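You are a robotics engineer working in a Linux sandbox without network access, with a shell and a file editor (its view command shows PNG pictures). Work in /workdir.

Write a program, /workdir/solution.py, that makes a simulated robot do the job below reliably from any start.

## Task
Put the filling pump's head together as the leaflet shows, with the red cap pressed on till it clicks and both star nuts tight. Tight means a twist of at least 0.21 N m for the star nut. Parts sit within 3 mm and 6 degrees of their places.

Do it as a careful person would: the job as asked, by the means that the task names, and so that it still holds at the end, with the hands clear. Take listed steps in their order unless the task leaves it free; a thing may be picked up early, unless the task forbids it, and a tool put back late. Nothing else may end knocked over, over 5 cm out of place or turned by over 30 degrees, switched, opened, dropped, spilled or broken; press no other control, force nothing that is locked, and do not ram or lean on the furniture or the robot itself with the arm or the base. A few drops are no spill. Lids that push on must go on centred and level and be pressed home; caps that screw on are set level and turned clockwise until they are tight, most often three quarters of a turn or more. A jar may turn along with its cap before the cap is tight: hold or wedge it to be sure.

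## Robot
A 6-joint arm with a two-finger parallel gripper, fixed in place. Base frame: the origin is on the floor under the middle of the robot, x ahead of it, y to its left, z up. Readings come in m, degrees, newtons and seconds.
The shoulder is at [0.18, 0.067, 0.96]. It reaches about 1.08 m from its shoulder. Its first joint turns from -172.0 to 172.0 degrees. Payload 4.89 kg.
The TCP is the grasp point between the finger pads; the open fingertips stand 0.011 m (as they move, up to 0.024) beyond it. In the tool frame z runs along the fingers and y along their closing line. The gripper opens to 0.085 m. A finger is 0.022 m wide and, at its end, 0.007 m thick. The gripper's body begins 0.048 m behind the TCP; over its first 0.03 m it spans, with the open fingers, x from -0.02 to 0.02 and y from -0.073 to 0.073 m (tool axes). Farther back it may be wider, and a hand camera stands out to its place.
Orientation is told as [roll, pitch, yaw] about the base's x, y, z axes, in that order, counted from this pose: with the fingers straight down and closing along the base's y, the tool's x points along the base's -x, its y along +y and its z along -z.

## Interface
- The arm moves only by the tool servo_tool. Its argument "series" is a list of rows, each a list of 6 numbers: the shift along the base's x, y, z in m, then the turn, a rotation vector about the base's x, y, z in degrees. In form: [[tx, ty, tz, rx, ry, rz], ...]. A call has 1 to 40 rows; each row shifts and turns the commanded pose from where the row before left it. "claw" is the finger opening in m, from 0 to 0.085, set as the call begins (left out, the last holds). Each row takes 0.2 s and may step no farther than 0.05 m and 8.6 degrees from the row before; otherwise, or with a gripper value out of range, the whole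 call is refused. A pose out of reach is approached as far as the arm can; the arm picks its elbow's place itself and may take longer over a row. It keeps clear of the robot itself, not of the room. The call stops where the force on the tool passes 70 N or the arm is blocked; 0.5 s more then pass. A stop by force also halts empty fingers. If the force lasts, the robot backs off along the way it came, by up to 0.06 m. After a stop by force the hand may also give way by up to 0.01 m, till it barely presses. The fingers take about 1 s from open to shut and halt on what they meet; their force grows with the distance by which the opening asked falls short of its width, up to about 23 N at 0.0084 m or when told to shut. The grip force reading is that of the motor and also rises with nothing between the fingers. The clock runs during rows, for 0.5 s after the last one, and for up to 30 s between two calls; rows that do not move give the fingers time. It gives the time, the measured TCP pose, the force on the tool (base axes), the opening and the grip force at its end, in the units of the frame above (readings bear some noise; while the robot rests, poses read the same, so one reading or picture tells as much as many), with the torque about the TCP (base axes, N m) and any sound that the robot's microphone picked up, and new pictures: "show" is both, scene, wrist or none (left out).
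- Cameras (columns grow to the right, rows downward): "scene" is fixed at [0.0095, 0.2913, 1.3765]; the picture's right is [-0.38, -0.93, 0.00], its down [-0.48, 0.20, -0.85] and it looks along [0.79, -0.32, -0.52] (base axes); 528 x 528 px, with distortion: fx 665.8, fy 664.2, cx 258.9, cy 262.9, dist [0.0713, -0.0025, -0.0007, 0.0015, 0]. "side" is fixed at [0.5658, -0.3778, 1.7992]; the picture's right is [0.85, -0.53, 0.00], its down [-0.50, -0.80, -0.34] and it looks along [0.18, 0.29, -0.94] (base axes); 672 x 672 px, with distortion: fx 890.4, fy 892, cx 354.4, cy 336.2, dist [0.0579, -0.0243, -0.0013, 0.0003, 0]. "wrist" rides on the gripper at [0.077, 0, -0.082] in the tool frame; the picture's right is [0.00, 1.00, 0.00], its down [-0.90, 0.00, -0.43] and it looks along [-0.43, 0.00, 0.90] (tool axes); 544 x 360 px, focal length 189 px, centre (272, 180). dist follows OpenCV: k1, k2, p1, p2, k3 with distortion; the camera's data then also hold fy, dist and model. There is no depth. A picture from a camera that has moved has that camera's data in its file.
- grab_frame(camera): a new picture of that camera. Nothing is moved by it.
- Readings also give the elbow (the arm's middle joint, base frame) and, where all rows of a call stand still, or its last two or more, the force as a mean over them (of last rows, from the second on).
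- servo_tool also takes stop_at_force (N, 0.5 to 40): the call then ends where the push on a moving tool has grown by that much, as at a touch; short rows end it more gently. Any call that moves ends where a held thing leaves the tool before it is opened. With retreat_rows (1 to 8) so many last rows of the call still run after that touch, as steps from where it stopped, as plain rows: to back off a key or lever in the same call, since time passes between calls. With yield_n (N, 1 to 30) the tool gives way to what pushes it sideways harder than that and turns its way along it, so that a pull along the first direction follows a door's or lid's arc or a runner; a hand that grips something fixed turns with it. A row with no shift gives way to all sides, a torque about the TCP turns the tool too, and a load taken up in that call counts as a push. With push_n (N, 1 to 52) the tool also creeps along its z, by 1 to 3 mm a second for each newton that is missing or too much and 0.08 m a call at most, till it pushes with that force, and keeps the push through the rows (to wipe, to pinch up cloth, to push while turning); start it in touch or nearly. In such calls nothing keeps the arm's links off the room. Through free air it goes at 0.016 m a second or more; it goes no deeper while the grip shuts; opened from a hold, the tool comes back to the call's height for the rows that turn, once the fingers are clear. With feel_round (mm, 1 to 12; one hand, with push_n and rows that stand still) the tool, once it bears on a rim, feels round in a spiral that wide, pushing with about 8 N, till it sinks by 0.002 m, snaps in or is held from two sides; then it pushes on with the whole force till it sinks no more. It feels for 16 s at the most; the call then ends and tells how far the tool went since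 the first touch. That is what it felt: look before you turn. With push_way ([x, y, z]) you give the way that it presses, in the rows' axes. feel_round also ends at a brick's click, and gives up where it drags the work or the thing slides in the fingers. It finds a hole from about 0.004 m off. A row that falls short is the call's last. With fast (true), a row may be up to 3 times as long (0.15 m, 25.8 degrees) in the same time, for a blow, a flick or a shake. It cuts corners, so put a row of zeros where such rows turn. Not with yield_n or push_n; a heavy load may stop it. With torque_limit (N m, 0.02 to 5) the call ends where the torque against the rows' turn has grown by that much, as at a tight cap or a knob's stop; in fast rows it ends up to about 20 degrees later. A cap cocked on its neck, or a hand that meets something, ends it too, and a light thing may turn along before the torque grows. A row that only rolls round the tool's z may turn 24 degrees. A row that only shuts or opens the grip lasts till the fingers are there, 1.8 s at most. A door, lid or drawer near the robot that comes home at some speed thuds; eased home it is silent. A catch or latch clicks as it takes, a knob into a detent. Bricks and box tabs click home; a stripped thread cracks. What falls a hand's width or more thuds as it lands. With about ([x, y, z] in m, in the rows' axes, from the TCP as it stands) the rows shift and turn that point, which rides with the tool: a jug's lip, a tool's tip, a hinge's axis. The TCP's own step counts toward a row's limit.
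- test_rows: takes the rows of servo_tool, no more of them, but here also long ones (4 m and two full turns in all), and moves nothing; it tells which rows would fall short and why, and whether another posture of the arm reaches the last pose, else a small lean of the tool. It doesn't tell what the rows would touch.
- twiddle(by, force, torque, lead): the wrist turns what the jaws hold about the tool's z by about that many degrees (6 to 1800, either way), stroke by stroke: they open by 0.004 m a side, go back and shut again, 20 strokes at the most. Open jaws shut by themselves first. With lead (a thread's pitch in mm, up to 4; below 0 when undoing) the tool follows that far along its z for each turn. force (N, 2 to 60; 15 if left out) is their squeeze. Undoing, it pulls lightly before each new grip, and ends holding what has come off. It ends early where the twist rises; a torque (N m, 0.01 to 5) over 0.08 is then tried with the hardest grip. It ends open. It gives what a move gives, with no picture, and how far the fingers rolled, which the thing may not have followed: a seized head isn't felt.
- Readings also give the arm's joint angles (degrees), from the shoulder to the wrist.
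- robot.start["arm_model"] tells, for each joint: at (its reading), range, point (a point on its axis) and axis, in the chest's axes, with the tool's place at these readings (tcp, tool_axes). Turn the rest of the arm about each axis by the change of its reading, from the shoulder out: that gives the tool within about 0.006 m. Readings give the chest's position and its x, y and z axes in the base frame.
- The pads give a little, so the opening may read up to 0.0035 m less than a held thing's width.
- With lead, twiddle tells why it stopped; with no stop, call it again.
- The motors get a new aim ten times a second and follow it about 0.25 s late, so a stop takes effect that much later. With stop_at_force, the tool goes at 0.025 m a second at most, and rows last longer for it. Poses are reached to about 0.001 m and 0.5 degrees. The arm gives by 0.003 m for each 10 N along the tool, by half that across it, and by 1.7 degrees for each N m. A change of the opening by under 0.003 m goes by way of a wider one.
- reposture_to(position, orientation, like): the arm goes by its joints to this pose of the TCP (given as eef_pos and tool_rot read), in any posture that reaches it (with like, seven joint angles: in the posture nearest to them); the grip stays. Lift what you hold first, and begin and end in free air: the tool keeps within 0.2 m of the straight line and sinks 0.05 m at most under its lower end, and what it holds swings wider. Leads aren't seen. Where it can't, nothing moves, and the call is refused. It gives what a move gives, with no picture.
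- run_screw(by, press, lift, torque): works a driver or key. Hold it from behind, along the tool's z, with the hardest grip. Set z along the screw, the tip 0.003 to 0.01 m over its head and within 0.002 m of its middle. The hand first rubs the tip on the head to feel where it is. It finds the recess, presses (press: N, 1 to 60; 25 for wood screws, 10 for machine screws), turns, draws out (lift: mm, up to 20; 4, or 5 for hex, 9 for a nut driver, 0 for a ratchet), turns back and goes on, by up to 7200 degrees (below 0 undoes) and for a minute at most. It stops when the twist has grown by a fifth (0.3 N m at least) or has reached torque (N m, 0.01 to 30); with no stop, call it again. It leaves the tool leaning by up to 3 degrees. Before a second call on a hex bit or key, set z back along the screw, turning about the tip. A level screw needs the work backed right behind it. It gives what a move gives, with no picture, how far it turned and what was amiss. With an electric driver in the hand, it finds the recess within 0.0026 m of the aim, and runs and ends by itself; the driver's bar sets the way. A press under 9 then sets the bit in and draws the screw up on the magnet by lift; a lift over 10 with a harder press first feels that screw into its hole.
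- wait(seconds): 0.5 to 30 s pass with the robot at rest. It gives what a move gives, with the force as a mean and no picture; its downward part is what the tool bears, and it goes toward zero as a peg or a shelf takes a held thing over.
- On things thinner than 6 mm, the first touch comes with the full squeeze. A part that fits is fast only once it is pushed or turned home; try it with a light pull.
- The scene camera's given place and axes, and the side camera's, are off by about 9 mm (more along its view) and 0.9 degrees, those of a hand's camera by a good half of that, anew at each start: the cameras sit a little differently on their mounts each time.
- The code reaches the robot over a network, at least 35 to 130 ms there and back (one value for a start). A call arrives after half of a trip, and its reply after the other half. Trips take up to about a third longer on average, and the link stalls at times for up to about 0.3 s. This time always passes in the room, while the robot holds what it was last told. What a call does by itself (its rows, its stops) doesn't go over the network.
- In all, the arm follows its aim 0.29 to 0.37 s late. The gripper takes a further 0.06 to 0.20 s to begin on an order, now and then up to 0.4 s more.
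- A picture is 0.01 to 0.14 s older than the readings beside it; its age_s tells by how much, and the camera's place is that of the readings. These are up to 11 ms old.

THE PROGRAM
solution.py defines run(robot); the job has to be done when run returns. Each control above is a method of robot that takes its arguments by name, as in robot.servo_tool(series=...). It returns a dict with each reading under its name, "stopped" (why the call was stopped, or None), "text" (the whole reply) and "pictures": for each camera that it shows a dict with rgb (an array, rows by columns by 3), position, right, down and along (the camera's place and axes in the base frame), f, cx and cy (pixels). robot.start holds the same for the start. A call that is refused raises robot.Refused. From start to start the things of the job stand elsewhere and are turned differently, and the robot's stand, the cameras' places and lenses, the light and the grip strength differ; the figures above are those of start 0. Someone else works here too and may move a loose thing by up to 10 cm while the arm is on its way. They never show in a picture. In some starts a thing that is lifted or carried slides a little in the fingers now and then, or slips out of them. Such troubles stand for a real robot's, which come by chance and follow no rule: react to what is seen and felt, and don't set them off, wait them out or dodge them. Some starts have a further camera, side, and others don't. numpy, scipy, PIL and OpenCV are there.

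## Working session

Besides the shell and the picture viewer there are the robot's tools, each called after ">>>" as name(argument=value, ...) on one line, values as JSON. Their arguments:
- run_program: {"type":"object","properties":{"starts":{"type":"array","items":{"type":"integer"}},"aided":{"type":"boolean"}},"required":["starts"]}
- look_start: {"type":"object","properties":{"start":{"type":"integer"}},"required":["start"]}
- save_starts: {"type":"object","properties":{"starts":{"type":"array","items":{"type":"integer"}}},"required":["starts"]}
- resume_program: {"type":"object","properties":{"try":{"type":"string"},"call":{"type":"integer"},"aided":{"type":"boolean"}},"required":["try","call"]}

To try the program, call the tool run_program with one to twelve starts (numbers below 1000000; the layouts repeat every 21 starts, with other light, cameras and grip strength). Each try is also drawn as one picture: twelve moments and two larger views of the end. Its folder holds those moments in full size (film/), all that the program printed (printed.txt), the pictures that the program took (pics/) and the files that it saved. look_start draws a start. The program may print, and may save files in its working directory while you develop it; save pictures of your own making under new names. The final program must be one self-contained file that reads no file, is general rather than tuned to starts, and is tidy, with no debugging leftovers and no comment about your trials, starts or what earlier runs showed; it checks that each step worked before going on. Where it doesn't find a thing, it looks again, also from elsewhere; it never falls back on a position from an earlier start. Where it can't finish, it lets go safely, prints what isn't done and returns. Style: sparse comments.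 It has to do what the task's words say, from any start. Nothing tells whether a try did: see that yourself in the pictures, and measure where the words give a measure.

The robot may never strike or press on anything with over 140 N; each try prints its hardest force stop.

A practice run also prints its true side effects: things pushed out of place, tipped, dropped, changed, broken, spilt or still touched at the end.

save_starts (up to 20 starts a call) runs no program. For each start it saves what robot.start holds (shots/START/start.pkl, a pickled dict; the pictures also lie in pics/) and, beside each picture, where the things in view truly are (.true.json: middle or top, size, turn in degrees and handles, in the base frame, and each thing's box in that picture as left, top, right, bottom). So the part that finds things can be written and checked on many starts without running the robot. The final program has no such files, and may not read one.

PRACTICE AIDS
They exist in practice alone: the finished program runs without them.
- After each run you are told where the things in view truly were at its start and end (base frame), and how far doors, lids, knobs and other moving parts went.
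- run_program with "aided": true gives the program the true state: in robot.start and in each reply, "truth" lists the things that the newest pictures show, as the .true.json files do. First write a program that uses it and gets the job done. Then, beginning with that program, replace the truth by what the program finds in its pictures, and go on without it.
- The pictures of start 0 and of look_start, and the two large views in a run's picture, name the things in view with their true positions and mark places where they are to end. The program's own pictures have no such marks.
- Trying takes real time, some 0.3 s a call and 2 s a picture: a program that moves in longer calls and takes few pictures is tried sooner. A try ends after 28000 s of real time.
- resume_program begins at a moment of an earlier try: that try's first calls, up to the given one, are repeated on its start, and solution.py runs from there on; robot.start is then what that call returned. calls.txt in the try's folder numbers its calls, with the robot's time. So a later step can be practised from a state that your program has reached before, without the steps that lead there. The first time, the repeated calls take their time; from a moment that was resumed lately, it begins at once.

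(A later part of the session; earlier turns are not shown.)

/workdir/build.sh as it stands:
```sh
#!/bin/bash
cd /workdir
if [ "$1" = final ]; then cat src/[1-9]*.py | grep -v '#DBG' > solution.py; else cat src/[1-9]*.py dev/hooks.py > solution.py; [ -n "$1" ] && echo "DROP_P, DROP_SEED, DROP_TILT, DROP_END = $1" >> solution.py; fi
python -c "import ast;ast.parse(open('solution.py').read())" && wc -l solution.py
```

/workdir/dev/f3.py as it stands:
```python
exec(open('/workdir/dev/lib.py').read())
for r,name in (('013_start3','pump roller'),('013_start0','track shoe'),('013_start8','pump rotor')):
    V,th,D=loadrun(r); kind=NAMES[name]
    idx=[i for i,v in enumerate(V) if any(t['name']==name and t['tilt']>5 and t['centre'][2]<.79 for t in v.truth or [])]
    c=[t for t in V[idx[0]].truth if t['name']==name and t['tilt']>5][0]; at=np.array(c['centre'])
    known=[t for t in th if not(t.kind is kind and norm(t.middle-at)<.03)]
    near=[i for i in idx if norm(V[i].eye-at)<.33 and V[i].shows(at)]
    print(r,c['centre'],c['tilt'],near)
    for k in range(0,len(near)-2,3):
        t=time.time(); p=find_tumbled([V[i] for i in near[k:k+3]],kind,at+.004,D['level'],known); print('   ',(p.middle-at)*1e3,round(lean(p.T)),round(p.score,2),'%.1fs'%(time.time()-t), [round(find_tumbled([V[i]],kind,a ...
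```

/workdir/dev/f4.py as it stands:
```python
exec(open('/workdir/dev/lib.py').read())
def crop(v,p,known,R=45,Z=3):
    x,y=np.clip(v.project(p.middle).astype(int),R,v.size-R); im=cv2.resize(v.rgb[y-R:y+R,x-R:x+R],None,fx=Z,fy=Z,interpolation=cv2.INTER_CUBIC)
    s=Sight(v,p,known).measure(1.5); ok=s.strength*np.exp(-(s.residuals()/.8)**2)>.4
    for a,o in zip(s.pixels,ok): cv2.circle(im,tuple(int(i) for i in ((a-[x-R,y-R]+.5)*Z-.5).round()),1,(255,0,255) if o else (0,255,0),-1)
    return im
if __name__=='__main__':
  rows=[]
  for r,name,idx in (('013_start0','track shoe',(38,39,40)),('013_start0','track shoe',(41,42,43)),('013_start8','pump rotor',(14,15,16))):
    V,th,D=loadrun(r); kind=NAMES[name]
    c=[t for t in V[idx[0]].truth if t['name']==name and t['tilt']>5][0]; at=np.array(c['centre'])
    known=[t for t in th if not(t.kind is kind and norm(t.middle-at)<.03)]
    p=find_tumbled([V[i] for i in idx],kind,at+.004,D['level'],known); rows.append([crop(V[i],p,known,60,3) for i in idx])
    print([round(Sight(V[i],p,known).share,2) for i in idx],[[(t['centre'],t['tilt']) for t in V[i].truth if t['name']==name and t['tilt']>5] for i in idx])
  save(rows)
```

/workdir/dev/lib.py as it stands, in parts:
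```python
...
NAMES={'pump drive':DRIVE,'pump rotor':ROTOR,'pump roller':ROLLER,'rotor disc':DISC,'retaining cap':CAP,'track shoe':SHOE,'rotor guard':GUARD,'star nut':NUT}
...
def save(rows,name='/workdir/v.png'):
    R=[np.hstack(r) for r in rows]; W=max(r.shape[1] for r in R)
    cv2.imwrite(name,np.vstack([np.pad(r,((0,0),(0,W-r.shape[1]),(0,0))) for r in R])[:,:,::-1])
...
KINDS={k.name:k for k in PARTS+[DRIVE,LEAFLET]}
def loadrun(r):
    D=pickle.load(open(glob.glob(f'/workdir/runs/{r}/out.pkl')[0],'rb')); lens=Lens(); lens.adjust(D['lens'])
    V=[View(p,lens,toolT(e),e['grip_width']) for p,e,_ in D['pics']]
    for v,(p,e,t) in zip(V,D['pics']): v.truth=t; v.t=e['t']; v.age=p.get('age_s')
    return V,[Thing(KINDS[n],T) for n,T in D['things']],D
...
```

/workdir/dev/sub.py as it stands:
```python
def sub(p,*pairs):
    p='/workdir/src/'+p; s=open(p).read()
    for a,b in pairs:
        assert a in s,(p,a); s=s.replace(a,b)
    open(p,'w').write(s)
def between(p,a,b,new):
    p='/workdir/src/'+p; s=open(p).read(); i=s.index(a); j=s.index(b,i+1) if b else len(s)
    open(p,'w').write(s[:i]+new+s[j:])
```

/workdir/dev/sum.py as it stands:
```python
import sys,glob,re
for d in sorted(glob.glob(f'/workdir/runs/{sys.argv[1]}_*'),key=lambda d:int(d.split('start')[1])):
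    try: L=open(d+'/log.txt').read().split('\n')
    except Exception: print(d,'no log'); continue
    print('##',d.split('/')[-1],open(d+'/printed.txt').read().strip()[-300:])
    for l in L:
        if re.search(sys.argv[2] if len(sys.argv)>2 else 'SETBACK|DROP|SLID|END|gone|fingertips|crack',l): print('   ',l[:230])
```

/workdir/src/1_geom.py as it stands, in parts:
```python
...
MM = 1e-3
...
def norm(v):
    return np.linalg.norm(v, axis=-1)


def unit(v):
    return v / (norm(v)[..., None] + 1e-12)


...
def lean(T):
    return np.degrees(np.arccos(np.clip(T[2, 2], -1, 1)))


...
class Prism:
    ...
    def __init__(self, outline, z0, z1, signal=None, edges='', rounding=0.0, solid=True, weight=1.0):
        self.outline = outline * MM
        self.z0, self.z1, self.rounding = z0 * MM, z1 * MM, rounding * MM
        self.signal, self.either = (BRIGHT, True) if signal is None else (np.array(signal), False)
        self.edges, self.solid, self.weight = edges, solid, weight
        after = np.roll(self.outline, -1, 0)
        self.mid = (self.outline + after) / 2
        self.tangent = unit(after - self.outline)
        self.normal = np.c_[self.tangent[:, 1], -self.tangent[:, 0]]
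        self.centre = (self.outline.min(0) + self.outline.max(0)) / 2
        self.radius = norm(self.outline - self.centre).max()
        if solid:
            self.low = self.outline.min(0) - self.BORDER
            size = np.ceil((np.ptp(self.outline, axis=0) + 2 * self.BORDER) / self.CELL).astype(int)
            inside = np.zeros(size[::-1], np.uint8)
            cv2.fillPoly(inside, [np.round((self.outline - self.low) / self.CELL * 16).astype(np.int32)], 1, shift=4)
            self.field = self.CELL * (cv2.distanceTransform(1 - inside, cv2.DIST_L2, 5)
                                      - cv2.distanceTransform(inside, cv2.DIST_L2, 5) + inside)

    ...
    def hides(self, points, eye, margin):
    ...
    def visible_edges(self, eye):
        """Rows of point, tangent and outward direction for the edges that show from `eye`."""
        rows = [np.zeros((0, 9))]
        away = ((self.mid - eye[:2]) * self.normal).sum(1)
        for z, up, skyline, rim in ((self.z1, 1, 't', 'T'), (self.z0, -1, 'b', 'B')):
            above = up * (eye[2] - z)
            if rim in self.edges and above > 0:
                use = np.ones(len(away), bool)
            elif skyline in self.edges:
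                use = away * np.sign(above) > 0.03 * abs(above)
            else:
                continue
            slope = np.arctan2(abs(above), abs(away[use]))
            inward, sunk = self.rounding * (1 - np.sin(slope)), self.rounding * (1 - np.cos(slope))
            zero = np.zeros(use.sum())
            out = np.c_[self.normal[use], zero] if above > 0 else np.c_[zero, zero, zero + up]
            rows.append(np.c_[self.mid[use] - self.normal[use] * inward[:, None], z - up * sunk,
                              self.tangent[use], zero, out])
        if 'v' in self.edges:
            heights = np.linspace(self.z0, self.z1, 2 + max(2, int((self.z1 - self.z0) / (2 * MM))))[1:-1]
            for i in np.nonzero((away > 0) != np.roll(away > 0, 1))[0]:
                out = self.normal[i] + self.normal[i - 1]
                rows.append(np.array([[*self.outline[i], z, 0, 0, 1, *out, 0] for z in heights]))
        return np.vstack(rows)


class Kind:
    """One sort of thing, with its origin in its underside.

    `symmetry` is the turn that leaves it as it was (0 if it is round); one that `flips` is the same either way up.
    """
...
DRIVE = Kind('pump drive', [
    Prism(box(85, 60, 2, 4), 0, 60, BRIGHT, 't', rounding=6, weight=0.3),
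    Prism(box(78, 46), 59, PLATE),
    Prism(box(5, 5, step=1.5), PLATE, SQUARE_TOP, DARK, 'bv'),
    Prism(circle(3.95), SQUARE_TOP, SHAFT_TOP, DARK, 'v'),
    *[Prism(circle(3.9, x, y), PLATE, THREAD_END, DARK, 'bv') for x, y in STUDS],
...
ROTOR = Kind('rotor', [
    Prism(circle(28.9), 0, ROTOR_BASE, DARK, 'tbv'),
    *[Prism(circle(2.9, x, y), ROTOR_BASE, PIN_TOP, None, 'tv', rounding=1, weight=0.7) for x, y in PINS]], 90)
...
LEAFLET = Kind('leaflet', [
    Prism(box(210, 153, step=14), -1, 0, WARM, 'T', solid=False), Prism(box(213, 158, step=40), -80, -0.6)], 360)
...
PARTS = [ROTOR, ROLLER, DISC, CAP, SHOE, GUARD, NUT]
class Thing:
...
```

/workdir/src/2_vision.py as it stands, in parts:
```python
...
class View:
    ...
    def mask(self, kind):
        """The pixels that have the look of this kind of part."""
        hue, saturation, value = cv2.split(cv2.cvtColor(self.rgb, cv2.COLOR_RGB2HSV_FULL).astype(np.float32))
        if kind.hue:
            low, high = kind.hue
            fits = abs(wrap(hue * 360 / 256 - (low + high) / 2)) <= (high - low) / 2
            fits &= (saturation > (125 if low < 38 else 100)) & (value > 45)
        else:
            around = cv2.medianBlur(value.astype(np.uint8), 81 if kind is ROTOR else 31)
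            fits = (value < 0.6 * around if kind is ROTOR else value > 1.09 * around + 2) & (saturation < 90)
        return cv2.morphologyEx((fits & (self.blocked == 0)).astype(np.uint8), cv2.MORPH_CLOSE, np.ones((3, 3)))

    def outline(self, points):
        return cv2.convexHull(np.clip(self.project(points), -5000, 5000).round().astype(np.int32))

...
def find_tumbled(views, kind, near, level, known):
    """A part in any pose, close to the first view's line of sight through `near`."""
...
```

View /workdir/v.png

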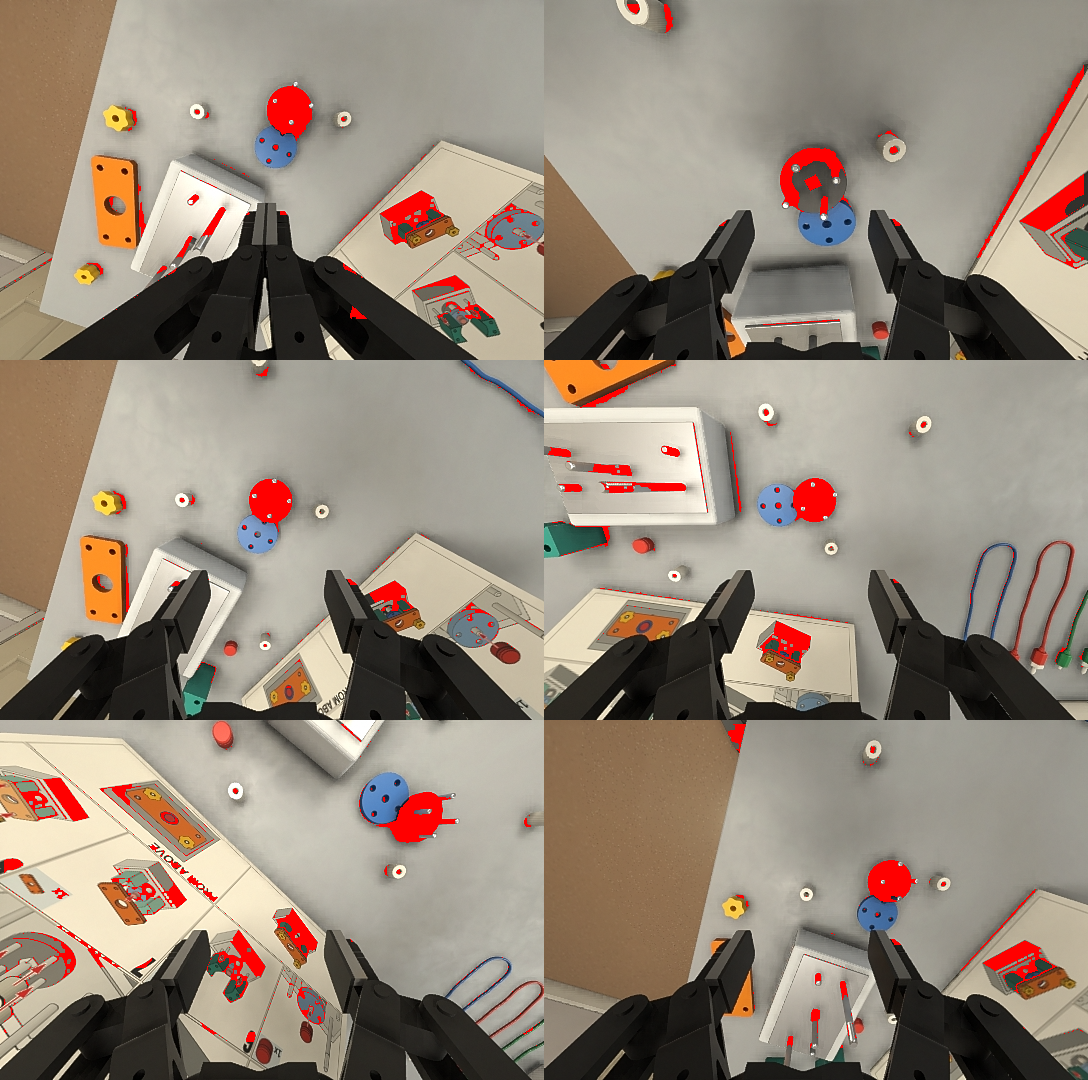

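```bash
cd /workdir && python - <<'E'
exec(open('dev/sub.py').read())
sub('2_vision.py',("""            around = cv2.medianBlur(value.astype(np.uint8), 81 if kind is ROTOR else 31)
""","""            around = np.where(self.blocked, np.median(value[self.blocked == 0]), value) if kind is ROTOR else value
            around = cv2.medianBlur(around.astype(np.uint8), 131 if kind is ROTOR else 31)
"""))
sub('1_geom.py',("""        if solid:
            self.low""","""        self.hollow = solid and not cv2.isContourConvex(outline.round(3).astype(np.float32))
        if solid:
            self.low"""),
("""                rows.append(np.array([[*self.outline[i], z, 0, 0, 1, *out, 0] for z in heights]))
        return np.vstack(rows)
""","""                rows.append(np.array([[*self.outline[i], z, 0, 0, 1, *out, 0] for z in heights]))
        rows = np.vstack(rows)
        if self.hollow:
            across = unit(np.cross(rows[:, 3:6], eye - rows[:, :3]))
            beside = rows[:, :3] + MM * across * np.sign((across * rows[:, 6:]).sum(1))[:, None]
            rows = rows[~(self.hides(beside, eye, 0.0) | self.hides(beside, 2 * beside - eye, 0.0))]
        return rows
"""))
E
python - <<'E'
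exec(open('/workdir/dev/lib.py').read())
print([(k.name,[p.hollow for p in k.prisms]) for k in PARTS+[DRIVE,LEAFLET]])
E
```

```text
[('rotor', [False, False, False, False, False]), ('roller', [False, False, False]), ('rotor disc', [False, False, False, False, False, False]), ('red cap', [False, False]), ('track shoe', [True, False, False]), ('guard', [True, False, False, False, False, False]), ('star nut', [True, False, False]), ('pump drive', [True, True, True, False, False, False, False, False, False, False]), ('leaflet', [False, True])]
```

```bash
cd /workdir && python - <<'E'
exec(open('dev/sub.py').read())
sub('1_geom.py',("self.hollow = solid and not cv2.isContourConvex(outline.round(3).astype(np.float32))",
"self.hollow = (self.tangent * np.roll(self.normal, 1, 0)).sum(1).max() > 0.01"))
E
python - <<'E'
exec(open('/workdir/dev/lib.py').read())
print([(k.name,[bool(p.hollow) for p in k.prisms]) for k in PARTS+[DRIVE,LEAFLET]])
E
python dev/f3.py; ./build.sh "0.6,0,0.4,2"
```

```text
[('rotor', [False, False, False, False, False]), ('roller', [False, False, False]), ('rotor disc', [False, False, False, False, False, False]), ('red cap', [False, False]), ('track shoe', [True, False, False]), ('guard', [False, False, False, False, False, False]), ('star nut', [True, False, False]), ('pump drive', [False, False, False, False, False, False, False, False, False, False]), ('leaflet', [False, False])]
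013_start3 [0.422, -0.342, 0.748] 90 [37, 38, 41]
    [-0.64 -0.45  0.68] 88 0.78 0.7s [np.float64(0.78), np.float64(0.74), np.float64(0.79)]
013_start0 [0.865, -0.183, 0.774] 12 [38, 39, 40, 41, 42, 43, 46]
    [-0.13  0.37 -0.43] 13 0.58 1.7s [np.float64(0.56), np.float64(0.77), np.float64(0.77)]
    [-0.25  0.02 -0.48] 12 0.5 1.5s [np.float64(0.35), np.float64(0.34), np.float64(0.34)]
013_start8 [0.5, -0.49, 0.764] 10 [14, 15, 16, 17, 19, 20, 24]
    [ 1.68 -4.87 -1.75] 168 0.39 1.6s [np.float64(0.8), np.float64(0.69), np.float64(0.74)]
    [ 0.83  0.4  -0.43] 10 0.75 1.5s [np.float64(0.85), np.float64(0.75), np.float64(0.78)]
1992 solution.py
```

>>> run_program(starts=[14,16,20,9], aided=true)

```text
start 14: the program ran to its end; ended at 1070 s after 382 calls; force stops 0; side effects: none; picture: runs/016_start14/film.png
truly, at the start (base frame, m): pump drive middle [0.682, -0.024, 0.811], turned -137.0 degrees; pump rotor middle [0.907, 0.192, 0.759], turned 27.0 degrees; pump roller middle [0.853, -0.028, 0.75], turned 150.0 degrees; pump roller middle [0.795, 0.173, 0.75], turned -25.0 degrees; pump roller middle [0.504, -0.046, 0.75], turned -151.0 degrees; pump roller middle [0.855, 0.085, 0.75], turned -75.0 degrees; rotor disc middle [0.93, 0.052, 0.744], turned 5.0 degrees; track shoe middle [0.696, 0.137, 0.768], turned -55.0 degrees; track shoe middle [0.7, -0.199, 0.768], turned 115.0 degrees; rotor guard middle [0.592, 0.064, 0.745], turned 52.0 degrees; retaining cap middle [0.726, -0.137, 0.747], turned 39.0 degrees; star nut middle [0.482, -0.161, 0.748], turned 76.0 degrees; star nut middle [0.66, -0.325, 0.748], turned -117.0 degrees; pump leaflet middle [0.931, -0.223, 0.873], turned -142.0 degrees
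truly, at the end (base frame, m): pump drive middle [0.682, -0.024, 0.811], turned -137.0 degrees; pump rotor middle [0.682, -0.024, 0.821], turned -138.0 degrees; pump roller middle [0.667, -0.038, 0.822], turned -174.0 degrees; pump roller middle [0.668, -0.008, 0.822], turned -130.0 degrees; pump roller middle [0.696, -0.039, 0.822], turned -164.0 degrees; pump roller middle [0.697, -0.011, 0.822], turned -20.0 degrees; rotor disc middle [0.682, -0.024, 0.836], turned 43.0 degrees; track shoe middle [0.647, -0.057, 0.83], turned -138.0 degrees; track shoe middle [0.718, 0.009, 0.83], turned 43.0 degrees; rotor guard middle [0.682, -0.024, 0.863], turned 43.0 degrees; retaining cap middle [0.682, -0.024, 0.848], turned -128.0 degrees; star nut middle [0.591, -0.234, 0.748], turned -30.0 degrees; star nut middle [0.629, -0.049, 0.876], turned -173.0 degrees; pump leaflet middle [0.931, -0.223, 0.873], turned -142.0 degrees
Stopped, as the star nut was not found. Not done: star nut 2

start 16: the program ran to its end; ended at 689 s after 243 calls; force stops 0; side effects: none; picture: runs/016_start16/film.png
truly, at the start (base frame, m): pump drive middle [0.517, -0.6, 0.811], turned -86.0 degrees; pump rotor middle [0.576, -0.438, 0.759], turned 82.0 degrees; pump roller middle [0.442, -0.278, 0.75], turned 97.0 degrees; pump roller middle [0.431, -0.452, 0.75], turned -160.0 degrees; pump roller middle [0.615, -0.543, 0.75], turned -163.0 degrees; pump roller middle [0.464, -0.334, 0.75], turned -42.0 degrees; rotor disc middle [0.666, -0.404, 0.744], turned 159.0 degrees; track shoe middle [0.484, -0.856, 0.768], turned -34.0 degrees; track shoe middle [0.417, -0.77, 0.768], turned 164.0 degrees; rotor guard middle [0.374, -0.629, 0.745], turned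 -121.0 degrees; retaining cap middle [0.614, -0.764, 0.747], turned 90.0 degrees; star nut middle [0.502, -0.732, 0.748], turned 21.0 degrees; star nut middle [0.355, -0.43, 0.748], turned 45.0 degrees
truly, at the end (base frame, m): pump drive middle [0.517, -0.6, 0.811], turned -86.0 degrees; pump rotor middle [0.518, -0.601, 0.821], turned 94.0 degrees; pump roller middle [0.52, -0.621, 0.822], turned 78.0 degrees; pump roller middle [0.516, -0.58, 0.822], turned -179.0 degrees; pump roller middle [0.59, -0.601, 0.748], turned 81.0 degrees; pump roller middle [0.497, -0.602, 0.822], turned 30.0 degrees; rotor disc middle [0.666, -0.404, 0.744], turned 159.0 degrees; track shoe middle [0.484, -0.856, 0.768], turned -34.0 degrees; track shoe middle [0.417, -0.77, 0.768], turned 164.0 degrees; rotor guard middle [0.374, -0.629, 0.745], turned -121.0 degrees; retaining cap middle [0.614, -0.764, 0.747], turned 90.0 degrees; star nut middle [0.502, -0.732, 0.748], turned 21.0 degrees; star nut middle [0.355, -0.43, 0.748], turned 45.0 degrees; pump leaflet middle [0.783, -0.678, 0.873], turned -87.0 degrees
Stopped, as there is no way to take the roller where it lies. Not done: roller 4, the disc, the red cap, shoe 1, shoe 2, the guard, star nut 1, star nut 2

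start 20: the program ran to its end; ended at 1198 s after 419 calls; force stops 0; side effects: none; picture: runs/016_start20/film.png
truly, at the start (base frame, m): pump drive middle [0.475, -0.529, 0.811], turned -93.0 degrees; pump rotor middle [0.521, -0.39, 0.759], turned -167.0 degrees; pump roller middle [0.327, -0.274, 0.75], turned 124.0 degrees; pump roller middle [0.505, -0.301, 0.75], turned 30.0 degrees; pump roller middle [0.601, -0.307, 0.75], turned -37.0 degrees; pump roller middle [0.397, -0.295, 0.75], turned -77.0 degrees; rotor disc middle [0.438, -0.383, 0.744], turned -85.0 degrees; track shoe middle [0.316, -0.726, 0.768], turned 58.0 degrees; track shoe middle [0.49, -0.677, 0.768], turned 78.0 degrees; rotor guard middle [0.332, -0.424, 0.745], turned 70.0 degrees; retaining cap middle [0.373, -0.597, 0.747], turned -62.0 degrees; star nut middle [0.58, -0.61, 0.748], turned 135.0 degrees; star nut middle [0.401, -0.789, 0.748], turned -139.0 degrees
truly, at the end (base frame, m): pump drive middle [0.475, -0.529, 0.811], turned -93.0 degrees; pump rotor middle [0.476, -0.529, 0.821], turned 176.0 degrees; pump roller middle [0.455, -0.528, 0.822], turned 157.0 degrees; pump roller middle [0.497, -0.531, 0.822], turned 73.0 degrees; pump roller middle [0.475, -0.55, 0.822], turned 64.0 degrees; pump roller middle [0.478, -0.508, 0.822], turned -139.0 degrees; rotor disc middle [0.476, -0.529, 0.836], turned 176.0 degrees; track shoe middle [0.473, -0.578, 0.83], turned -93.0 degrees; track shoe middle [0.477, -0.48, 0.83], turned 87.0 degrees; rotor guard middle [0.476, -0.529, 0.863], turned 88.0 degrees; retaining cap middle [0.475, -0.529, 0.848], turned -117.0 degrees; star nut middle [0.448, -0.777, 0.748], turned 76.0 degrees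; star nut middle [0.455, -0.584, 0.876], turned 176.0 degrees; pump leaflet middle [0.748, -0.58, 0.873], turned -81.0 degrees
Stopped, as the star nut was not found. Not done: star nut 2

start 9: the program ran to its end; ended at 1187 s after 470 calls; force stops 0; side effects: none; picture: runs/016_start9/film.png
truly, at the start (base frame, m): pump drive middle [0.448, -0.492, 0.811], turned 177.0 degrees; pump rotor middle [0.573, -0.301, 0.759], turned -145.0 degrees; pump roller middle [0.348, -0.327, 0.75], turned 70.0 degrees; pump roller middle [0.332, -0.716, 0.75], turned -28.0 degrees; pump roller middle [0.3, -0.411, 0.75], turned -52.0 degrees; pump roller middle [0.506, -0.336, 0.75], turned -106.0 degrees; rotor disc middle [0.419, -0.289, 0.744], turned -135.0 degrees; track shoe middle [0.285, -0.787, 0.768], turned -15.0 degrees; track shoe middle [0.497, -0.747, 0.768], turned -172.0 degrees; rotor guard middle [0.301, -0.513, 0.745], turned -87.0 degrees; retaining cap middle [0.412, -0.742, 0.747], turned 144.0 degrees; star nut middle [0.361, -0.66, 0.748], turned 110.0 degrees; star nut middle [0.418, -0.608, 0.748], turned -131.0 degrees; blue source line middle [0.605, -0.065, 0.743]; blue line plug middle [0.732, -0.087, 0.746], turned -90.0 degrees
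truly, at the end (base frame, m): pump drive middle [0.448, -0.492, 0.811], turned 177.0 degrees; pump rotor middle [0.447, -0.492, 0.821], turned 178.0 degrees; pump roller middle [0.448, -0.472, 0.822], turned 58.0 degrees; pump roller middle [0.426, -0.492, 0.822], turned -2.0 degrees; pump roller middle [0.447, -0.514, 0.822], turned -67.0 degrees; pump roller middle [0.468, -0.493, 0.822], turned -59.0 degrees; rotor disc middle [0.447, -0.493, 0.836], turned -92.0 degrees; track shoe middle [0.399, -0.49, 0.83], turned 177.0 degrees; track shoe middle [0.496, -0.495, 0.83], turned -4.0 degrees; rotor guard middle [0.35, -0.582, 0.769], turned -84.0 degrees; retaining cap middle [0.448, -0.492, 0.848], turned 179.0 degrees; star nut middle [0.337, -0.702, 0.748], turned -52.0 degrees; star nut middle [0.418, -0.608, 0.748], turned -131.0 degrees
Stopped, as the guard was not found. Not done: the guard, star nut 1, star nut 2
```

```bash
cd /workdir && python dev/sum.py 016 'SETBACK|INJECTED|examine|SLID|END|gone|fingertips|crack|stage|IN PLACE' | cut -c1-170 | sed 's/np.float64//g; s/array//g'
```

```text
## 016_start9 Stopped, as the guard was not found. Not done: the guard, star nut 1, star nut 2
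    [31|12] INJECTED rotor 12 16 [ 0.45 -0.49  0.88]
    [35|12] SETBACK the rotor slipped out of the fingers
    [43|16]   examine rotor [ 0.47 -0.45  0.81] -> [ 0.47 -0.45  0.79] lean 179 0.39 err [  1.3   0.3 -27.6] -17 tilt 0
    [53|21]   examine rotor [ 0.46 -0.49  0.83] -> [ 0.47 -0.46  0.82] lean 8 0.55 err [-0.  -1.2 -0.3] -2 tilt 0
    [55|21]   plan rotor ('stage', ([ 0.59, -0.28,  0.74]), 0, 6) lean 3 roll -148 w 58 room 2.9
    [102|30] INJECTED roller 5 15 [ 0.39 -0.45  0.93]
    [106|30] SETBACK the roller slipped out of the fingers
    [114|34]   examine roller [ 0.35 -0.43  0.75] -> [ 0.35 -0.43  0.75] lean 0 0.79 err [-0.1  0.7  0.4] 0 tilt 0
    [138|38] SETBACK the roller did not come between the fingers
    [146|42]   examine roller [ 0.38 -0.79  0.75] -> [ 0.38 -0.79  0.75] lean 0 0.77 err [0.3 1.  0.4] 0 tilt 0
    [155|43] INJECTED roller 4 18 [ 0.4  -0.65  0.8 ]
    [159|43] SETBACK the roller slipped out of the fingers
    [167|47]   examine roller [ 0.38 -0.75  0.75] -> [ 0.38 -0.74  0.75] lean 0 0.76 err [-0.1  0.5  0.4] -0 tilt 0
    [185|50]   plan roller ('stage', ([ 0.33, -0.35,  0.74]), 0, 12) lean 12 roll -51 w 18 room 5.6
    [235|58] INJECTED red cap 7 17 [ 0.44 -0.58  0.86]
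    [239|58] SETBACK the red cap slipped out of the fingers
    [247|62]   examine red cap [ 0.4  -0.65  0.75] -> [ 0.4  -0.65  0.75] lean 0 0.94 err [0.3 0.7 0. ] -0 tilt 0
    [299|72] INJECTED guard 10 18 [ 0.42 -0.51  0.93]
    [303|72] SETBACK the guard slipped out of the fingers
    [311|76]   examine guard [ 0.34 -0.6   0.75] -> [ 0.35 -0.59  0.77] lean 89 0.27 err [ 1.1 -6.   5.9] -82 tilt 90
    [323|82]   examine guard [ 0.39 -0.89  0.75] -> [ 0.4  -0.88  0.81] lean 87 -0.86 err [  49.3 -298.2   41.7] 89 tilt 90
    [335|87]   examine guard [ 0.34 -0.62  0.75] -> [ 0.35 -0.6   0.79] lean 89 0.2 err [  0.4 -13.7  16.2] -87 tilt 90
    [343|91]   examine guard [ 0.36 -0.58  0.75] -> [ 0.35 -0.58  0.77] lean 89 0.51 err [0.9 0.4 1.2] 43 tilt 90
    [343|91] SETBACK there is no way to take the guard where it lies
    [351|95]   examine guard [ 0.18 -0.86  0.75] -> [ 0.2  -0.85  0.77] lean 89 -0.36 err [-155.  -270.4    1. ] -55 tilt 90
    [357|98]   examine guard [ 0.35 -0.58  0.75] -> [ 0.35 -0.58  0.77] lean 88 0.38 err [ 0.  -0.6  3. ] 51 tilt 90
    [367|103]   examine guard [ 0.25 -0.88  0.75] -> [ 0.26 -0.88  0.81] lean 88 -0.7 err [ -90.3 -294.9   37.9] 55 tilt 90
    [373|106]   examine guard [ 0.34 -0.88  0.75] -> [ 0.35 -0.89  0.82] lean 90 -1.18 err [  -4.4 -303.2   47.3] -76 tilt 90
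    [381|110]   examine guard [ 0.37 -0.91  0.75] -> [ 0.38 -0.91  0.81] lean 90 -0.87 err [  27.8 -325.1   43.7] -67 tilt 90
    [392|115]   examine guard [ 0.34 -0.62  0.75] -> [ 0.35 -0.58  0.78] lean 88 0.36 err [ 1.1 -0.5  6.3] -73 tilt 90
    [408|123]   examine guard [ 0.17 -0.46  0.75] -> [ 0.17 -0.46  0.78] lean 88 -0.14 err [-175.8  120.3    8.7] -88 tilt 90
    [418|128]   examine guard [ 0.29 -0.99  0.75] -> [ 0.26 -0.99  0.77] lean 42 -0.25 err [ -85.9 -408.5    1.6] -84 tilt 90
    [426|132]   examine guard [ 0.37 -0.9   0.75] -> [ 0.39 -0.89  0.81] lean 90 -1.03 err [  36.4 -305.3   40. ] 55 tilt 90
    [437|137]   examine guard [ 0.34 -0.62  0.75] -> [ 0.35 -0.58  0.77] lean 90 0.37 err [ 0.7 -2.1  2.1] 76 tilt 90
    [445|141]   examine guard [ 0.36 -0.58  0.75] -> [ 0.35 -0.58  0.77] lean 90 0.35 err [ 1.5 -0.5  3.9] 82 tilt 90
    [459|148]   examine guard [ 0.17 -0.46  0.75] -> [ 0.17 -0.46  0.77] lean 88 -0.02 err [-176.8  124.9    4.3] -41 tilt 90
    [469|153]   examine guard [ 0.3  -0.99  0.75] -> [ 0.27 -0.97  0.8 ] lean 46 -0.45 err [ -77.  -389.6   29.3] -15 tilt 90
    [470|153] END t 1186.7 cpu 121 left ['the guard', 'star nut 1', 'star nut 2']
## 016_start14 Stopped, as the star nut was not found. Not done: star nut 2
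    [32|12] INJECTED rotor 11 21 [0.73 0.02 0.92]
    [36|12] SETBACK the rotor slipped out of the fingers
    [44|16]   examine rotor [0.77 0.06 0.76] -> [0.78 0.06 0.76] lean 0 0.67 err [-1.3 -0.5 -0.5] -1 tilt 0
    [112|30] INJECTED roller 11 15 [ 0.67 -0.01  0.88]
    [116|30] SETBACK the roller slipped out of the fingers
    [124|34]   examine roller [0.69 0.03 0.81] -> [0.69 0.03 0.81] lean 1 0.83 err [-1.2  0.1 -0.3] -0 tilt 0
    [126|34]   plan roller ('stage', ([0.79, 0.09, 0.74]), 0, 30) lean 31 roll 26 w 18 room 2.2
    [170|42] INJECTED red cap 6 20 [ 0.7  -0.08  0.88]
    [174|42] SETBACK the red cap slipped out of the fingers
    [182|46]   examine red cap [ 0.71 -0.11  0.75] -> [ 0.71 -0.11  0.75] lean 0 0.85 err [-1.4 -0.4 -0.8] 0 tilt 0
    [203|51]   SLID [-1.25 -0.31 -0.57] [ 0.08 -0.19  0.  ] 0.94
    [219|53] INJECTED track shoe 3 17 [ 0.7  -0.18  0.87]
    [223|53] SETBACK the track shoe slipped out of the fingers
    [231|57]   examine track shoe [ 0.7  -0.14  0.77] -> [ 0.7  -0.15  0.77] lean 0 0.59 err [-1.7 -0.4 -0.5] -0 tilt 0
    [252|61] INJECTED guard 7 16 [0.63 0.02 0.93]
    [256|61] SETBACK the guard slipped out of the fingers
    [264|65]   examine guard [0.6  0.06 0.74] -> [0.6  0.06 0.75] lean 2 0.71 err [-1.2 -0.8  2.5] 0 tilt 0
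    [271|67]   SLID [-1.2   0.39  2.35] [-0.26 -2.42 -0.3 ] 0.83
    [285|69] INJECTED star nut 3 16 [ 0.5  -0.15  0.85]
    [289|69] SETBACK the star nut slipped out of the fingers
    [297|73]   examine star nut [ 0.59 -0.23  0.75] -> [ 0.59 -0.24  0.75] lean 39 0.42 err [ 0.4 -1.7  3.7] -3 tilt 180
    [367|94]   examine star nut [ 0.59 -0.23  0.75] -> [ 0.59 -0.23  0.76] lean 107 0.27 err [-1.5  1.5  8.6] 27 tilt 180
    [382|101] END t 1069.5 cpu 68 left ['star nut 2']
## 016_start16 Stopped, as there is no way to take the roller where it lies. Not done: roller 4, the disc, the red cap, shoe 1, shoe 2, the guard, star nut 1, star nut 2
    [51|16] INJECTED roller 3 15 [ 0.61 -0.54  0.9 ]
    [55|16] SETBACK the roller slipped out of the fingers
    [63|20]   examine roller [ 0.59 -0.6   0.75] -> [ 0.59 -0.6   0.75] lean 87 0.57 err [-0.5 -1.3  0.7] -0 tilt 90
    [104|29] SETBACK there is no way to take the roller where it lies
    [112|33]   examine roller [ 0.59 -0.6   0.75] -> [ 0.59 -0.6   0.75] lean 88 0.57 err [-0.3 -1.4  0.5] -0 tilt 90
    [112|33] SETBACK there is no way to take the roller where it lies
    [120|37]   examine roller [ 0.56 -0.59  0.81] -> [ 0.56 -0.59  0.85] lean 81 0.23 err [41.4 -5.5 29.5] 0 tilt 0
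    [126|40]   examine roller [ 0.54 -0.67  0.81] -> [ 0.54 -0.68  0.79] lean 86 -0.18 err [ 15.4 -54.3 -34.1] -0 tilt 0
    [134|44]   examine roller [ 0.59 -0.6   0.75] -> [ 0.59 -0.6   0.75] lean 90 0.65 err [-0.3 -1.5  0.2] 0 tilt 90
    [134|44] SETBACK there is no way to take the roller where it lies
    [142|48]   examine roller [ 0.56 -0.59  0.81] -> [ 0.55 -0.59  0.85] lean 82 0.14 err [38.6 -6.3 28.4] -0 tilt 0
    [148|51]   examine roller [ 0.48 -0.59  0.81] -> [ 0.47 -0.59  0.78] lean 67 -0.22 err [-28.2  12.2 -37.5] 0 tilt 0
    [156|55]   examine roller [ 0.57 -0.62  0.81] -> [ 0.59 -0.61  0.81] lean 86 0.44 err [-2.6 -9.7 62.9] -0 tilt 90
    [162|58]   examine roller [ 0.59 -0.6   0.75] -> [ 0.59 -0.6   0.75] lean 89 0.63 err [-0.2 -1.3  0.3] 0 tilt 90
    [162|58] SETBACK there is no way to take the roller where it lies
    [170|62]   examine roller [ 0.53 -0.6   0.82] -> [ 0.54 -0.59  0.84] lean 88 0.26 err [ 21.9 -11.5  15.4] 0 tilt 0
    [176|65]   examine roller [ 0.59 -0.6   0.75] -> [ 0.59 -0.6   0.75] lean 89 0.57 err [-0.3 -1.2  0.4] 0 tilt 90
    [176|65] SETBACK there is no way to take the roller where it lies
    [184|69]   examine roller [ 0.58 -0.66  0.81] -> [ 0.57 -0.67  0.79] lean 89 -0.15 err [ 52.  -51.9 -30.8] 0 tilt 0
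    [190|72]   examine roller [ 0.56 -0.59  0.81] -> [ 0.56 -0.59  0.85] lean 67 0.03 err [42.9 -8.3 26.9] -0 tilt 0
    [198|76]   examine roller [ 0.59 -0.6   0.75] -> [ 0.59 -0.6   0.75] lean 90 0.62 err [-0.3 -1.2  0.2] -0 tilt 90
    [198|76] SETBACK there is no way to take the roller where it lies
    [206|80]   examine roller [ 0.52 -0.52  0.81] -> [ 0.52 -0.52  0.79] lean 88 -0.12 err [  4.4  55.5 -27.1] -0 tilt 0
    [212|83]   examine roller [ 0.59 -0.6   0.75] -> [ 0.59 -0.6   0.75] lean 88 0.59 err [-0.3 -1.3  0.5] 0 tilt 90
    [212|83] SETBACK there is no way to take the roller where it lies
    [220|87]   examine roller [ 0.5  -0.68  0.81] -> [ 0.48 -0.68  0.78] lean 45 -0.33 err [-40.3 -57.5 -46.7] 0 tilt 0
    [226|90]   examine roller [ 0.59 -0.6   0.75] -> [ 0.59 -0.6   0.75] lean 89 0.57 err [-0.4 -1.2  0.4] 0 tilt 90
    [226|90] SETBACK there is no way to take the roller where it lies
    [234|94]   examine roller [ 0.59 -0.6   0.75] -> [ 0.59 -0.6   0.75] lean 88 0.56 err [-0.3 -1.2  0.4] 0 tilt 90
    [234|94] SETBACK there is no way to take the roller where it lies
    [242|98]   examine roller [ 0.59 -0.6   0.75] -> [ 0.59 -0.6   0.75] lean 88 0.6 err [-0.4 -1.4  0.5] -0 tilt 90
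    [242|98] SETBACK there is no way to take the roller where it lies
    [243|98] END t 688.8 cpu 130 left ['roller 4', 'the disc', 'the red cap', 'shoe 1', 'shoe 2', 'the guard', 'star nut 1', 'star nut 2']
## 016_start20 Stopped, as the star nut was not found. Not done: star nut 2
    [59|19] INJECTED roller 4 19 [ 0.44 -0.4   0.82]
    [63|19] SETBACK the roller slipped out of the fingers
    [71|23]   examine roller [ 0.41 -0.33  0.75] -> [ 0.41 -0.34  0.75] lean 0 0.86 err [-0.2 -0.5 -1. ] -0 tilt 0
    [95|27] INJECTED roller 3 20 [ 0.59 -0.32  0.86]
    [99|27] SETBACK the roller slipped out of the fingers
    [107|31]   examine roller [ 0.49 -0.6   0.81] -> [ 0.49 -0.6   0.81] lean 88 0.32 err [-11.  -67.3  -9.3] 0 tilt 0
    [113|34]   examine roller [ 0.59 -0.4   0.75] -> [ 0.59 -0.39  0.75] lean 89 0.64 err [-0.5 -0.3  0.1] 0 tilt 90
    [123|35] SETBACK the roller slipped out of the fingers
    [131|39]   examine roller [ 0.39 -0.39  0.75] -> [ 0.39 -0.39  0.75] lean 0 0.84 err [-0.2 -1.  -1. ] -0 tilt 0
    [145|42]   plan roller ('stage', ([ 0.55, -0.37,  0.74]), 0, 54) lean 37 roll 55 w 18 room 7.2
    [161|44] INJECTED roller 6 17 [ 0.51 -0.48  0.93]
    [165|44] SETBACK the roller slipped out of the fingers
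    [173|48]   examine roller [ 0.53 -0.41  0.75] -> [ 0.53 -0.41  0.75] lean 0 0.82 err [-0.6 -0.5 -0.9] 0 tilt 0
    [195|52] INJECTED rotor disc 11 16 [ 0.48 -0.53  0.9 ]
    [199|52] SETBACK the rotor disc slipped out of the fingers
    [207|56]   examine rotor disc [ 0.35 -0.47  0.74] -> [ 0.35 -0.47  0.75] lean 16 0.81 err [ 0.3 -1.1 -1.9] -1 tilt 163
    [239|63] INJECTED track shoe 9 28 [ 0.48 -0.63  0.92]
    [243|63] SETBACK the track shoe slipped out of the fingers
    [251|67]   examine track shoe [ 0.52 -0.67  0.77] -> [ 0.52 -0.68  0.76] lean 90 0.65 err [ 0.6 -2.2  0. ] 3 tilt 90
    [265|70]   plan track shoe ('stage', ([ 0.48, -0.72,  0.8 ]), 180, 48) lean 42 roll 49 w 58 room 19.4
    [294|75] INJECTED guard 6 16 [ 0.42 -0.49  0.92]
    [298|75] SETBACK the guard slipped out of the fingers
    [306|79]   examine guard [ 0.37 -0.45  0.74] -> [ 0.37 -0.45  0.75] lean 2 0.74 err [ 0.4 -0.8  1.3] 1 tilt 0
    [313|81]   SLID [-1.33  0.4   2.39] [0.21 0.61 0.27] 0.77
    [328|83] INJECTED star nut 3 20 [ 0.58 -0.61  0.88]
    [332|83] SETBACK the star nut slipped out of the fingers
    [340|87]   examine star nut [ 0.44 -0.78  0.75] -> [ 0.44 -0.79  0.75] lean 85 0.21 err [-1.8 -7.3  5.6] -7 tilt 0
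    [402|105]   examine star nut [ 0.45 -0.78  0.75] -> [ 0.45 -0.77  0.75] lean 84 0.3 err [2.4 2.9 6.8] 26 tilt 0
    [419|113] END t 1197.8 cpu 77 left ['star nut 2']
```

```bash
cd /workdir && cat > dev/g3.py <<'E'
exec(open('/workdir/dev/lib.py').read())
exec(open('/workdir/dev/f4.py').read().split('\n',1)[1].split("if __name__")[0])
def cases(pattern):
    for d in sorted(glob.glob(f'/workdir/runs/{pattern}')):
        if not os.path.exists(d+'/out.pkl'): continue
        V,th,D=loadrun(d.split('/')[-1]); seen={}
        for n,s in enumerate(D.get('snaps',[])):
            kind=KINDS[s['kind']]; views=[V[i] for i in s['views']]; known=[Thing(KINDS[k],T) for k,T in s['things']]
            tr=[t for v in views for t in v.truth or [] if NAMES.get(t['name']) is kind and not any(k.kind is kind and norm(k.middle-t['centre'])<.006 for k in known)]
            tr=min(tr,key=lambda t:norm(t['centre']-s['at']),default=None)
            if tr and norm((tr['centre']-s['at'])[:2])>.025+kind.radius*.6: tr=None
            key=(kind.name,tr and tuple(tr['centre'])); seen[key]=seen.get(key,0)+1
            if seen[key]<=(3 if tr else 5): yield d.split('/')[-1]+':%d'%n,views,kind,s['at'],D['level'],known,tr
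def one(c):
    name,views,kind,at,level,known,tr=c; t=time.time(); p=find_tumbled(views,kind,at,level,known)
    if tr:
        e=(p.middle-tr['centre'])*1e3; tilt=min(tr['tilt'],180-tr['tilt']) if kind.flips else tr['tilt']; ok=norm(e)<3.5 and abs(lean(p.T)-tilt)<6 and p.score>.5
        return ok,'%s %s %s err %s lean %d/%d score %.2f %.1fs'%('ok ' if ok else 'BAD',name,kind.name,e.round(1),lean(p.T),tilt,p.score,time.time()-t),p
    return p.score<.5,'%s %s %s none score %.2f'%('ok ' if p.score<.5 else 'BAD',name,kind.name,p.score),p
if __name__=='__main__':
    rows=[]; n=0
    for c in cases(sys.argv[1]):
        if len(sys.argv)>2 and sys.argv[2] not in c[2].name: continue
        ok,text,p=one(c); n+=1
        if not ok or c[6] and p.score<.6: print(text)
        if not ok and len(rows)<6: rows.append([cv2.resize(crop(v,p,c[5],int(np.clip(p.kind.radius*1800,30,100)),3),(240,240)) for v in c[1]])
    print(n,'cases')
    if rows: save(rows)
E
python dev/g3.py '016*'
```

```text
ok  016_start14:3 track shoe err [-1.7 -0.4 -0.5] lean 0/0 score 0.59 2.4s
BAD 016_start14:5 star nut err [ 0.4 -1.7  3.7] lean 39/180 score 0.42 1.0s
BAD 016_start14:6 star nut err [-1.5  1.5  8.6] lean 106/180 score 0.27 0.9s
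ok  016_start16:0 roller err [-0.5 -1.3  0.7] lean 86/90 score 0.57 1.4s
ok  016_start16:1 roller err [-0.3 -1.4  0.5] lean 88/90 score 0.57 1.3s
BAD 016_start20:8 star nut err [-1.8 -7.3  5.6] lean 84/0 score 0.21 0.8s
BAD 016_start20:9 star nut err [2.4 2.9 6.8] lean 83/0 score 0.30 0.9s
BAD 016_start9:0 rotor err [  1.3   0.3 -27.6] lean 178/0 score 0.39 2.4s
BAD 016_start9:1 rotor err [-0.  -1.2 -0.3] lean 7/0 score 0.55 2.6s
BAD 016_start9:6 guard err [ 1.1 -6.2  5.6] lean 89/90 score 0.29 2.7s
BAD 016_start9:8 guard err [  0.5 -13.9  15.8] lean 88/90 score 0.21 3.0s
ok  016_start9:9 guard err [0.9 0.4 1.1] lean 89/90 score 0.52 2.8s
39 cases
```

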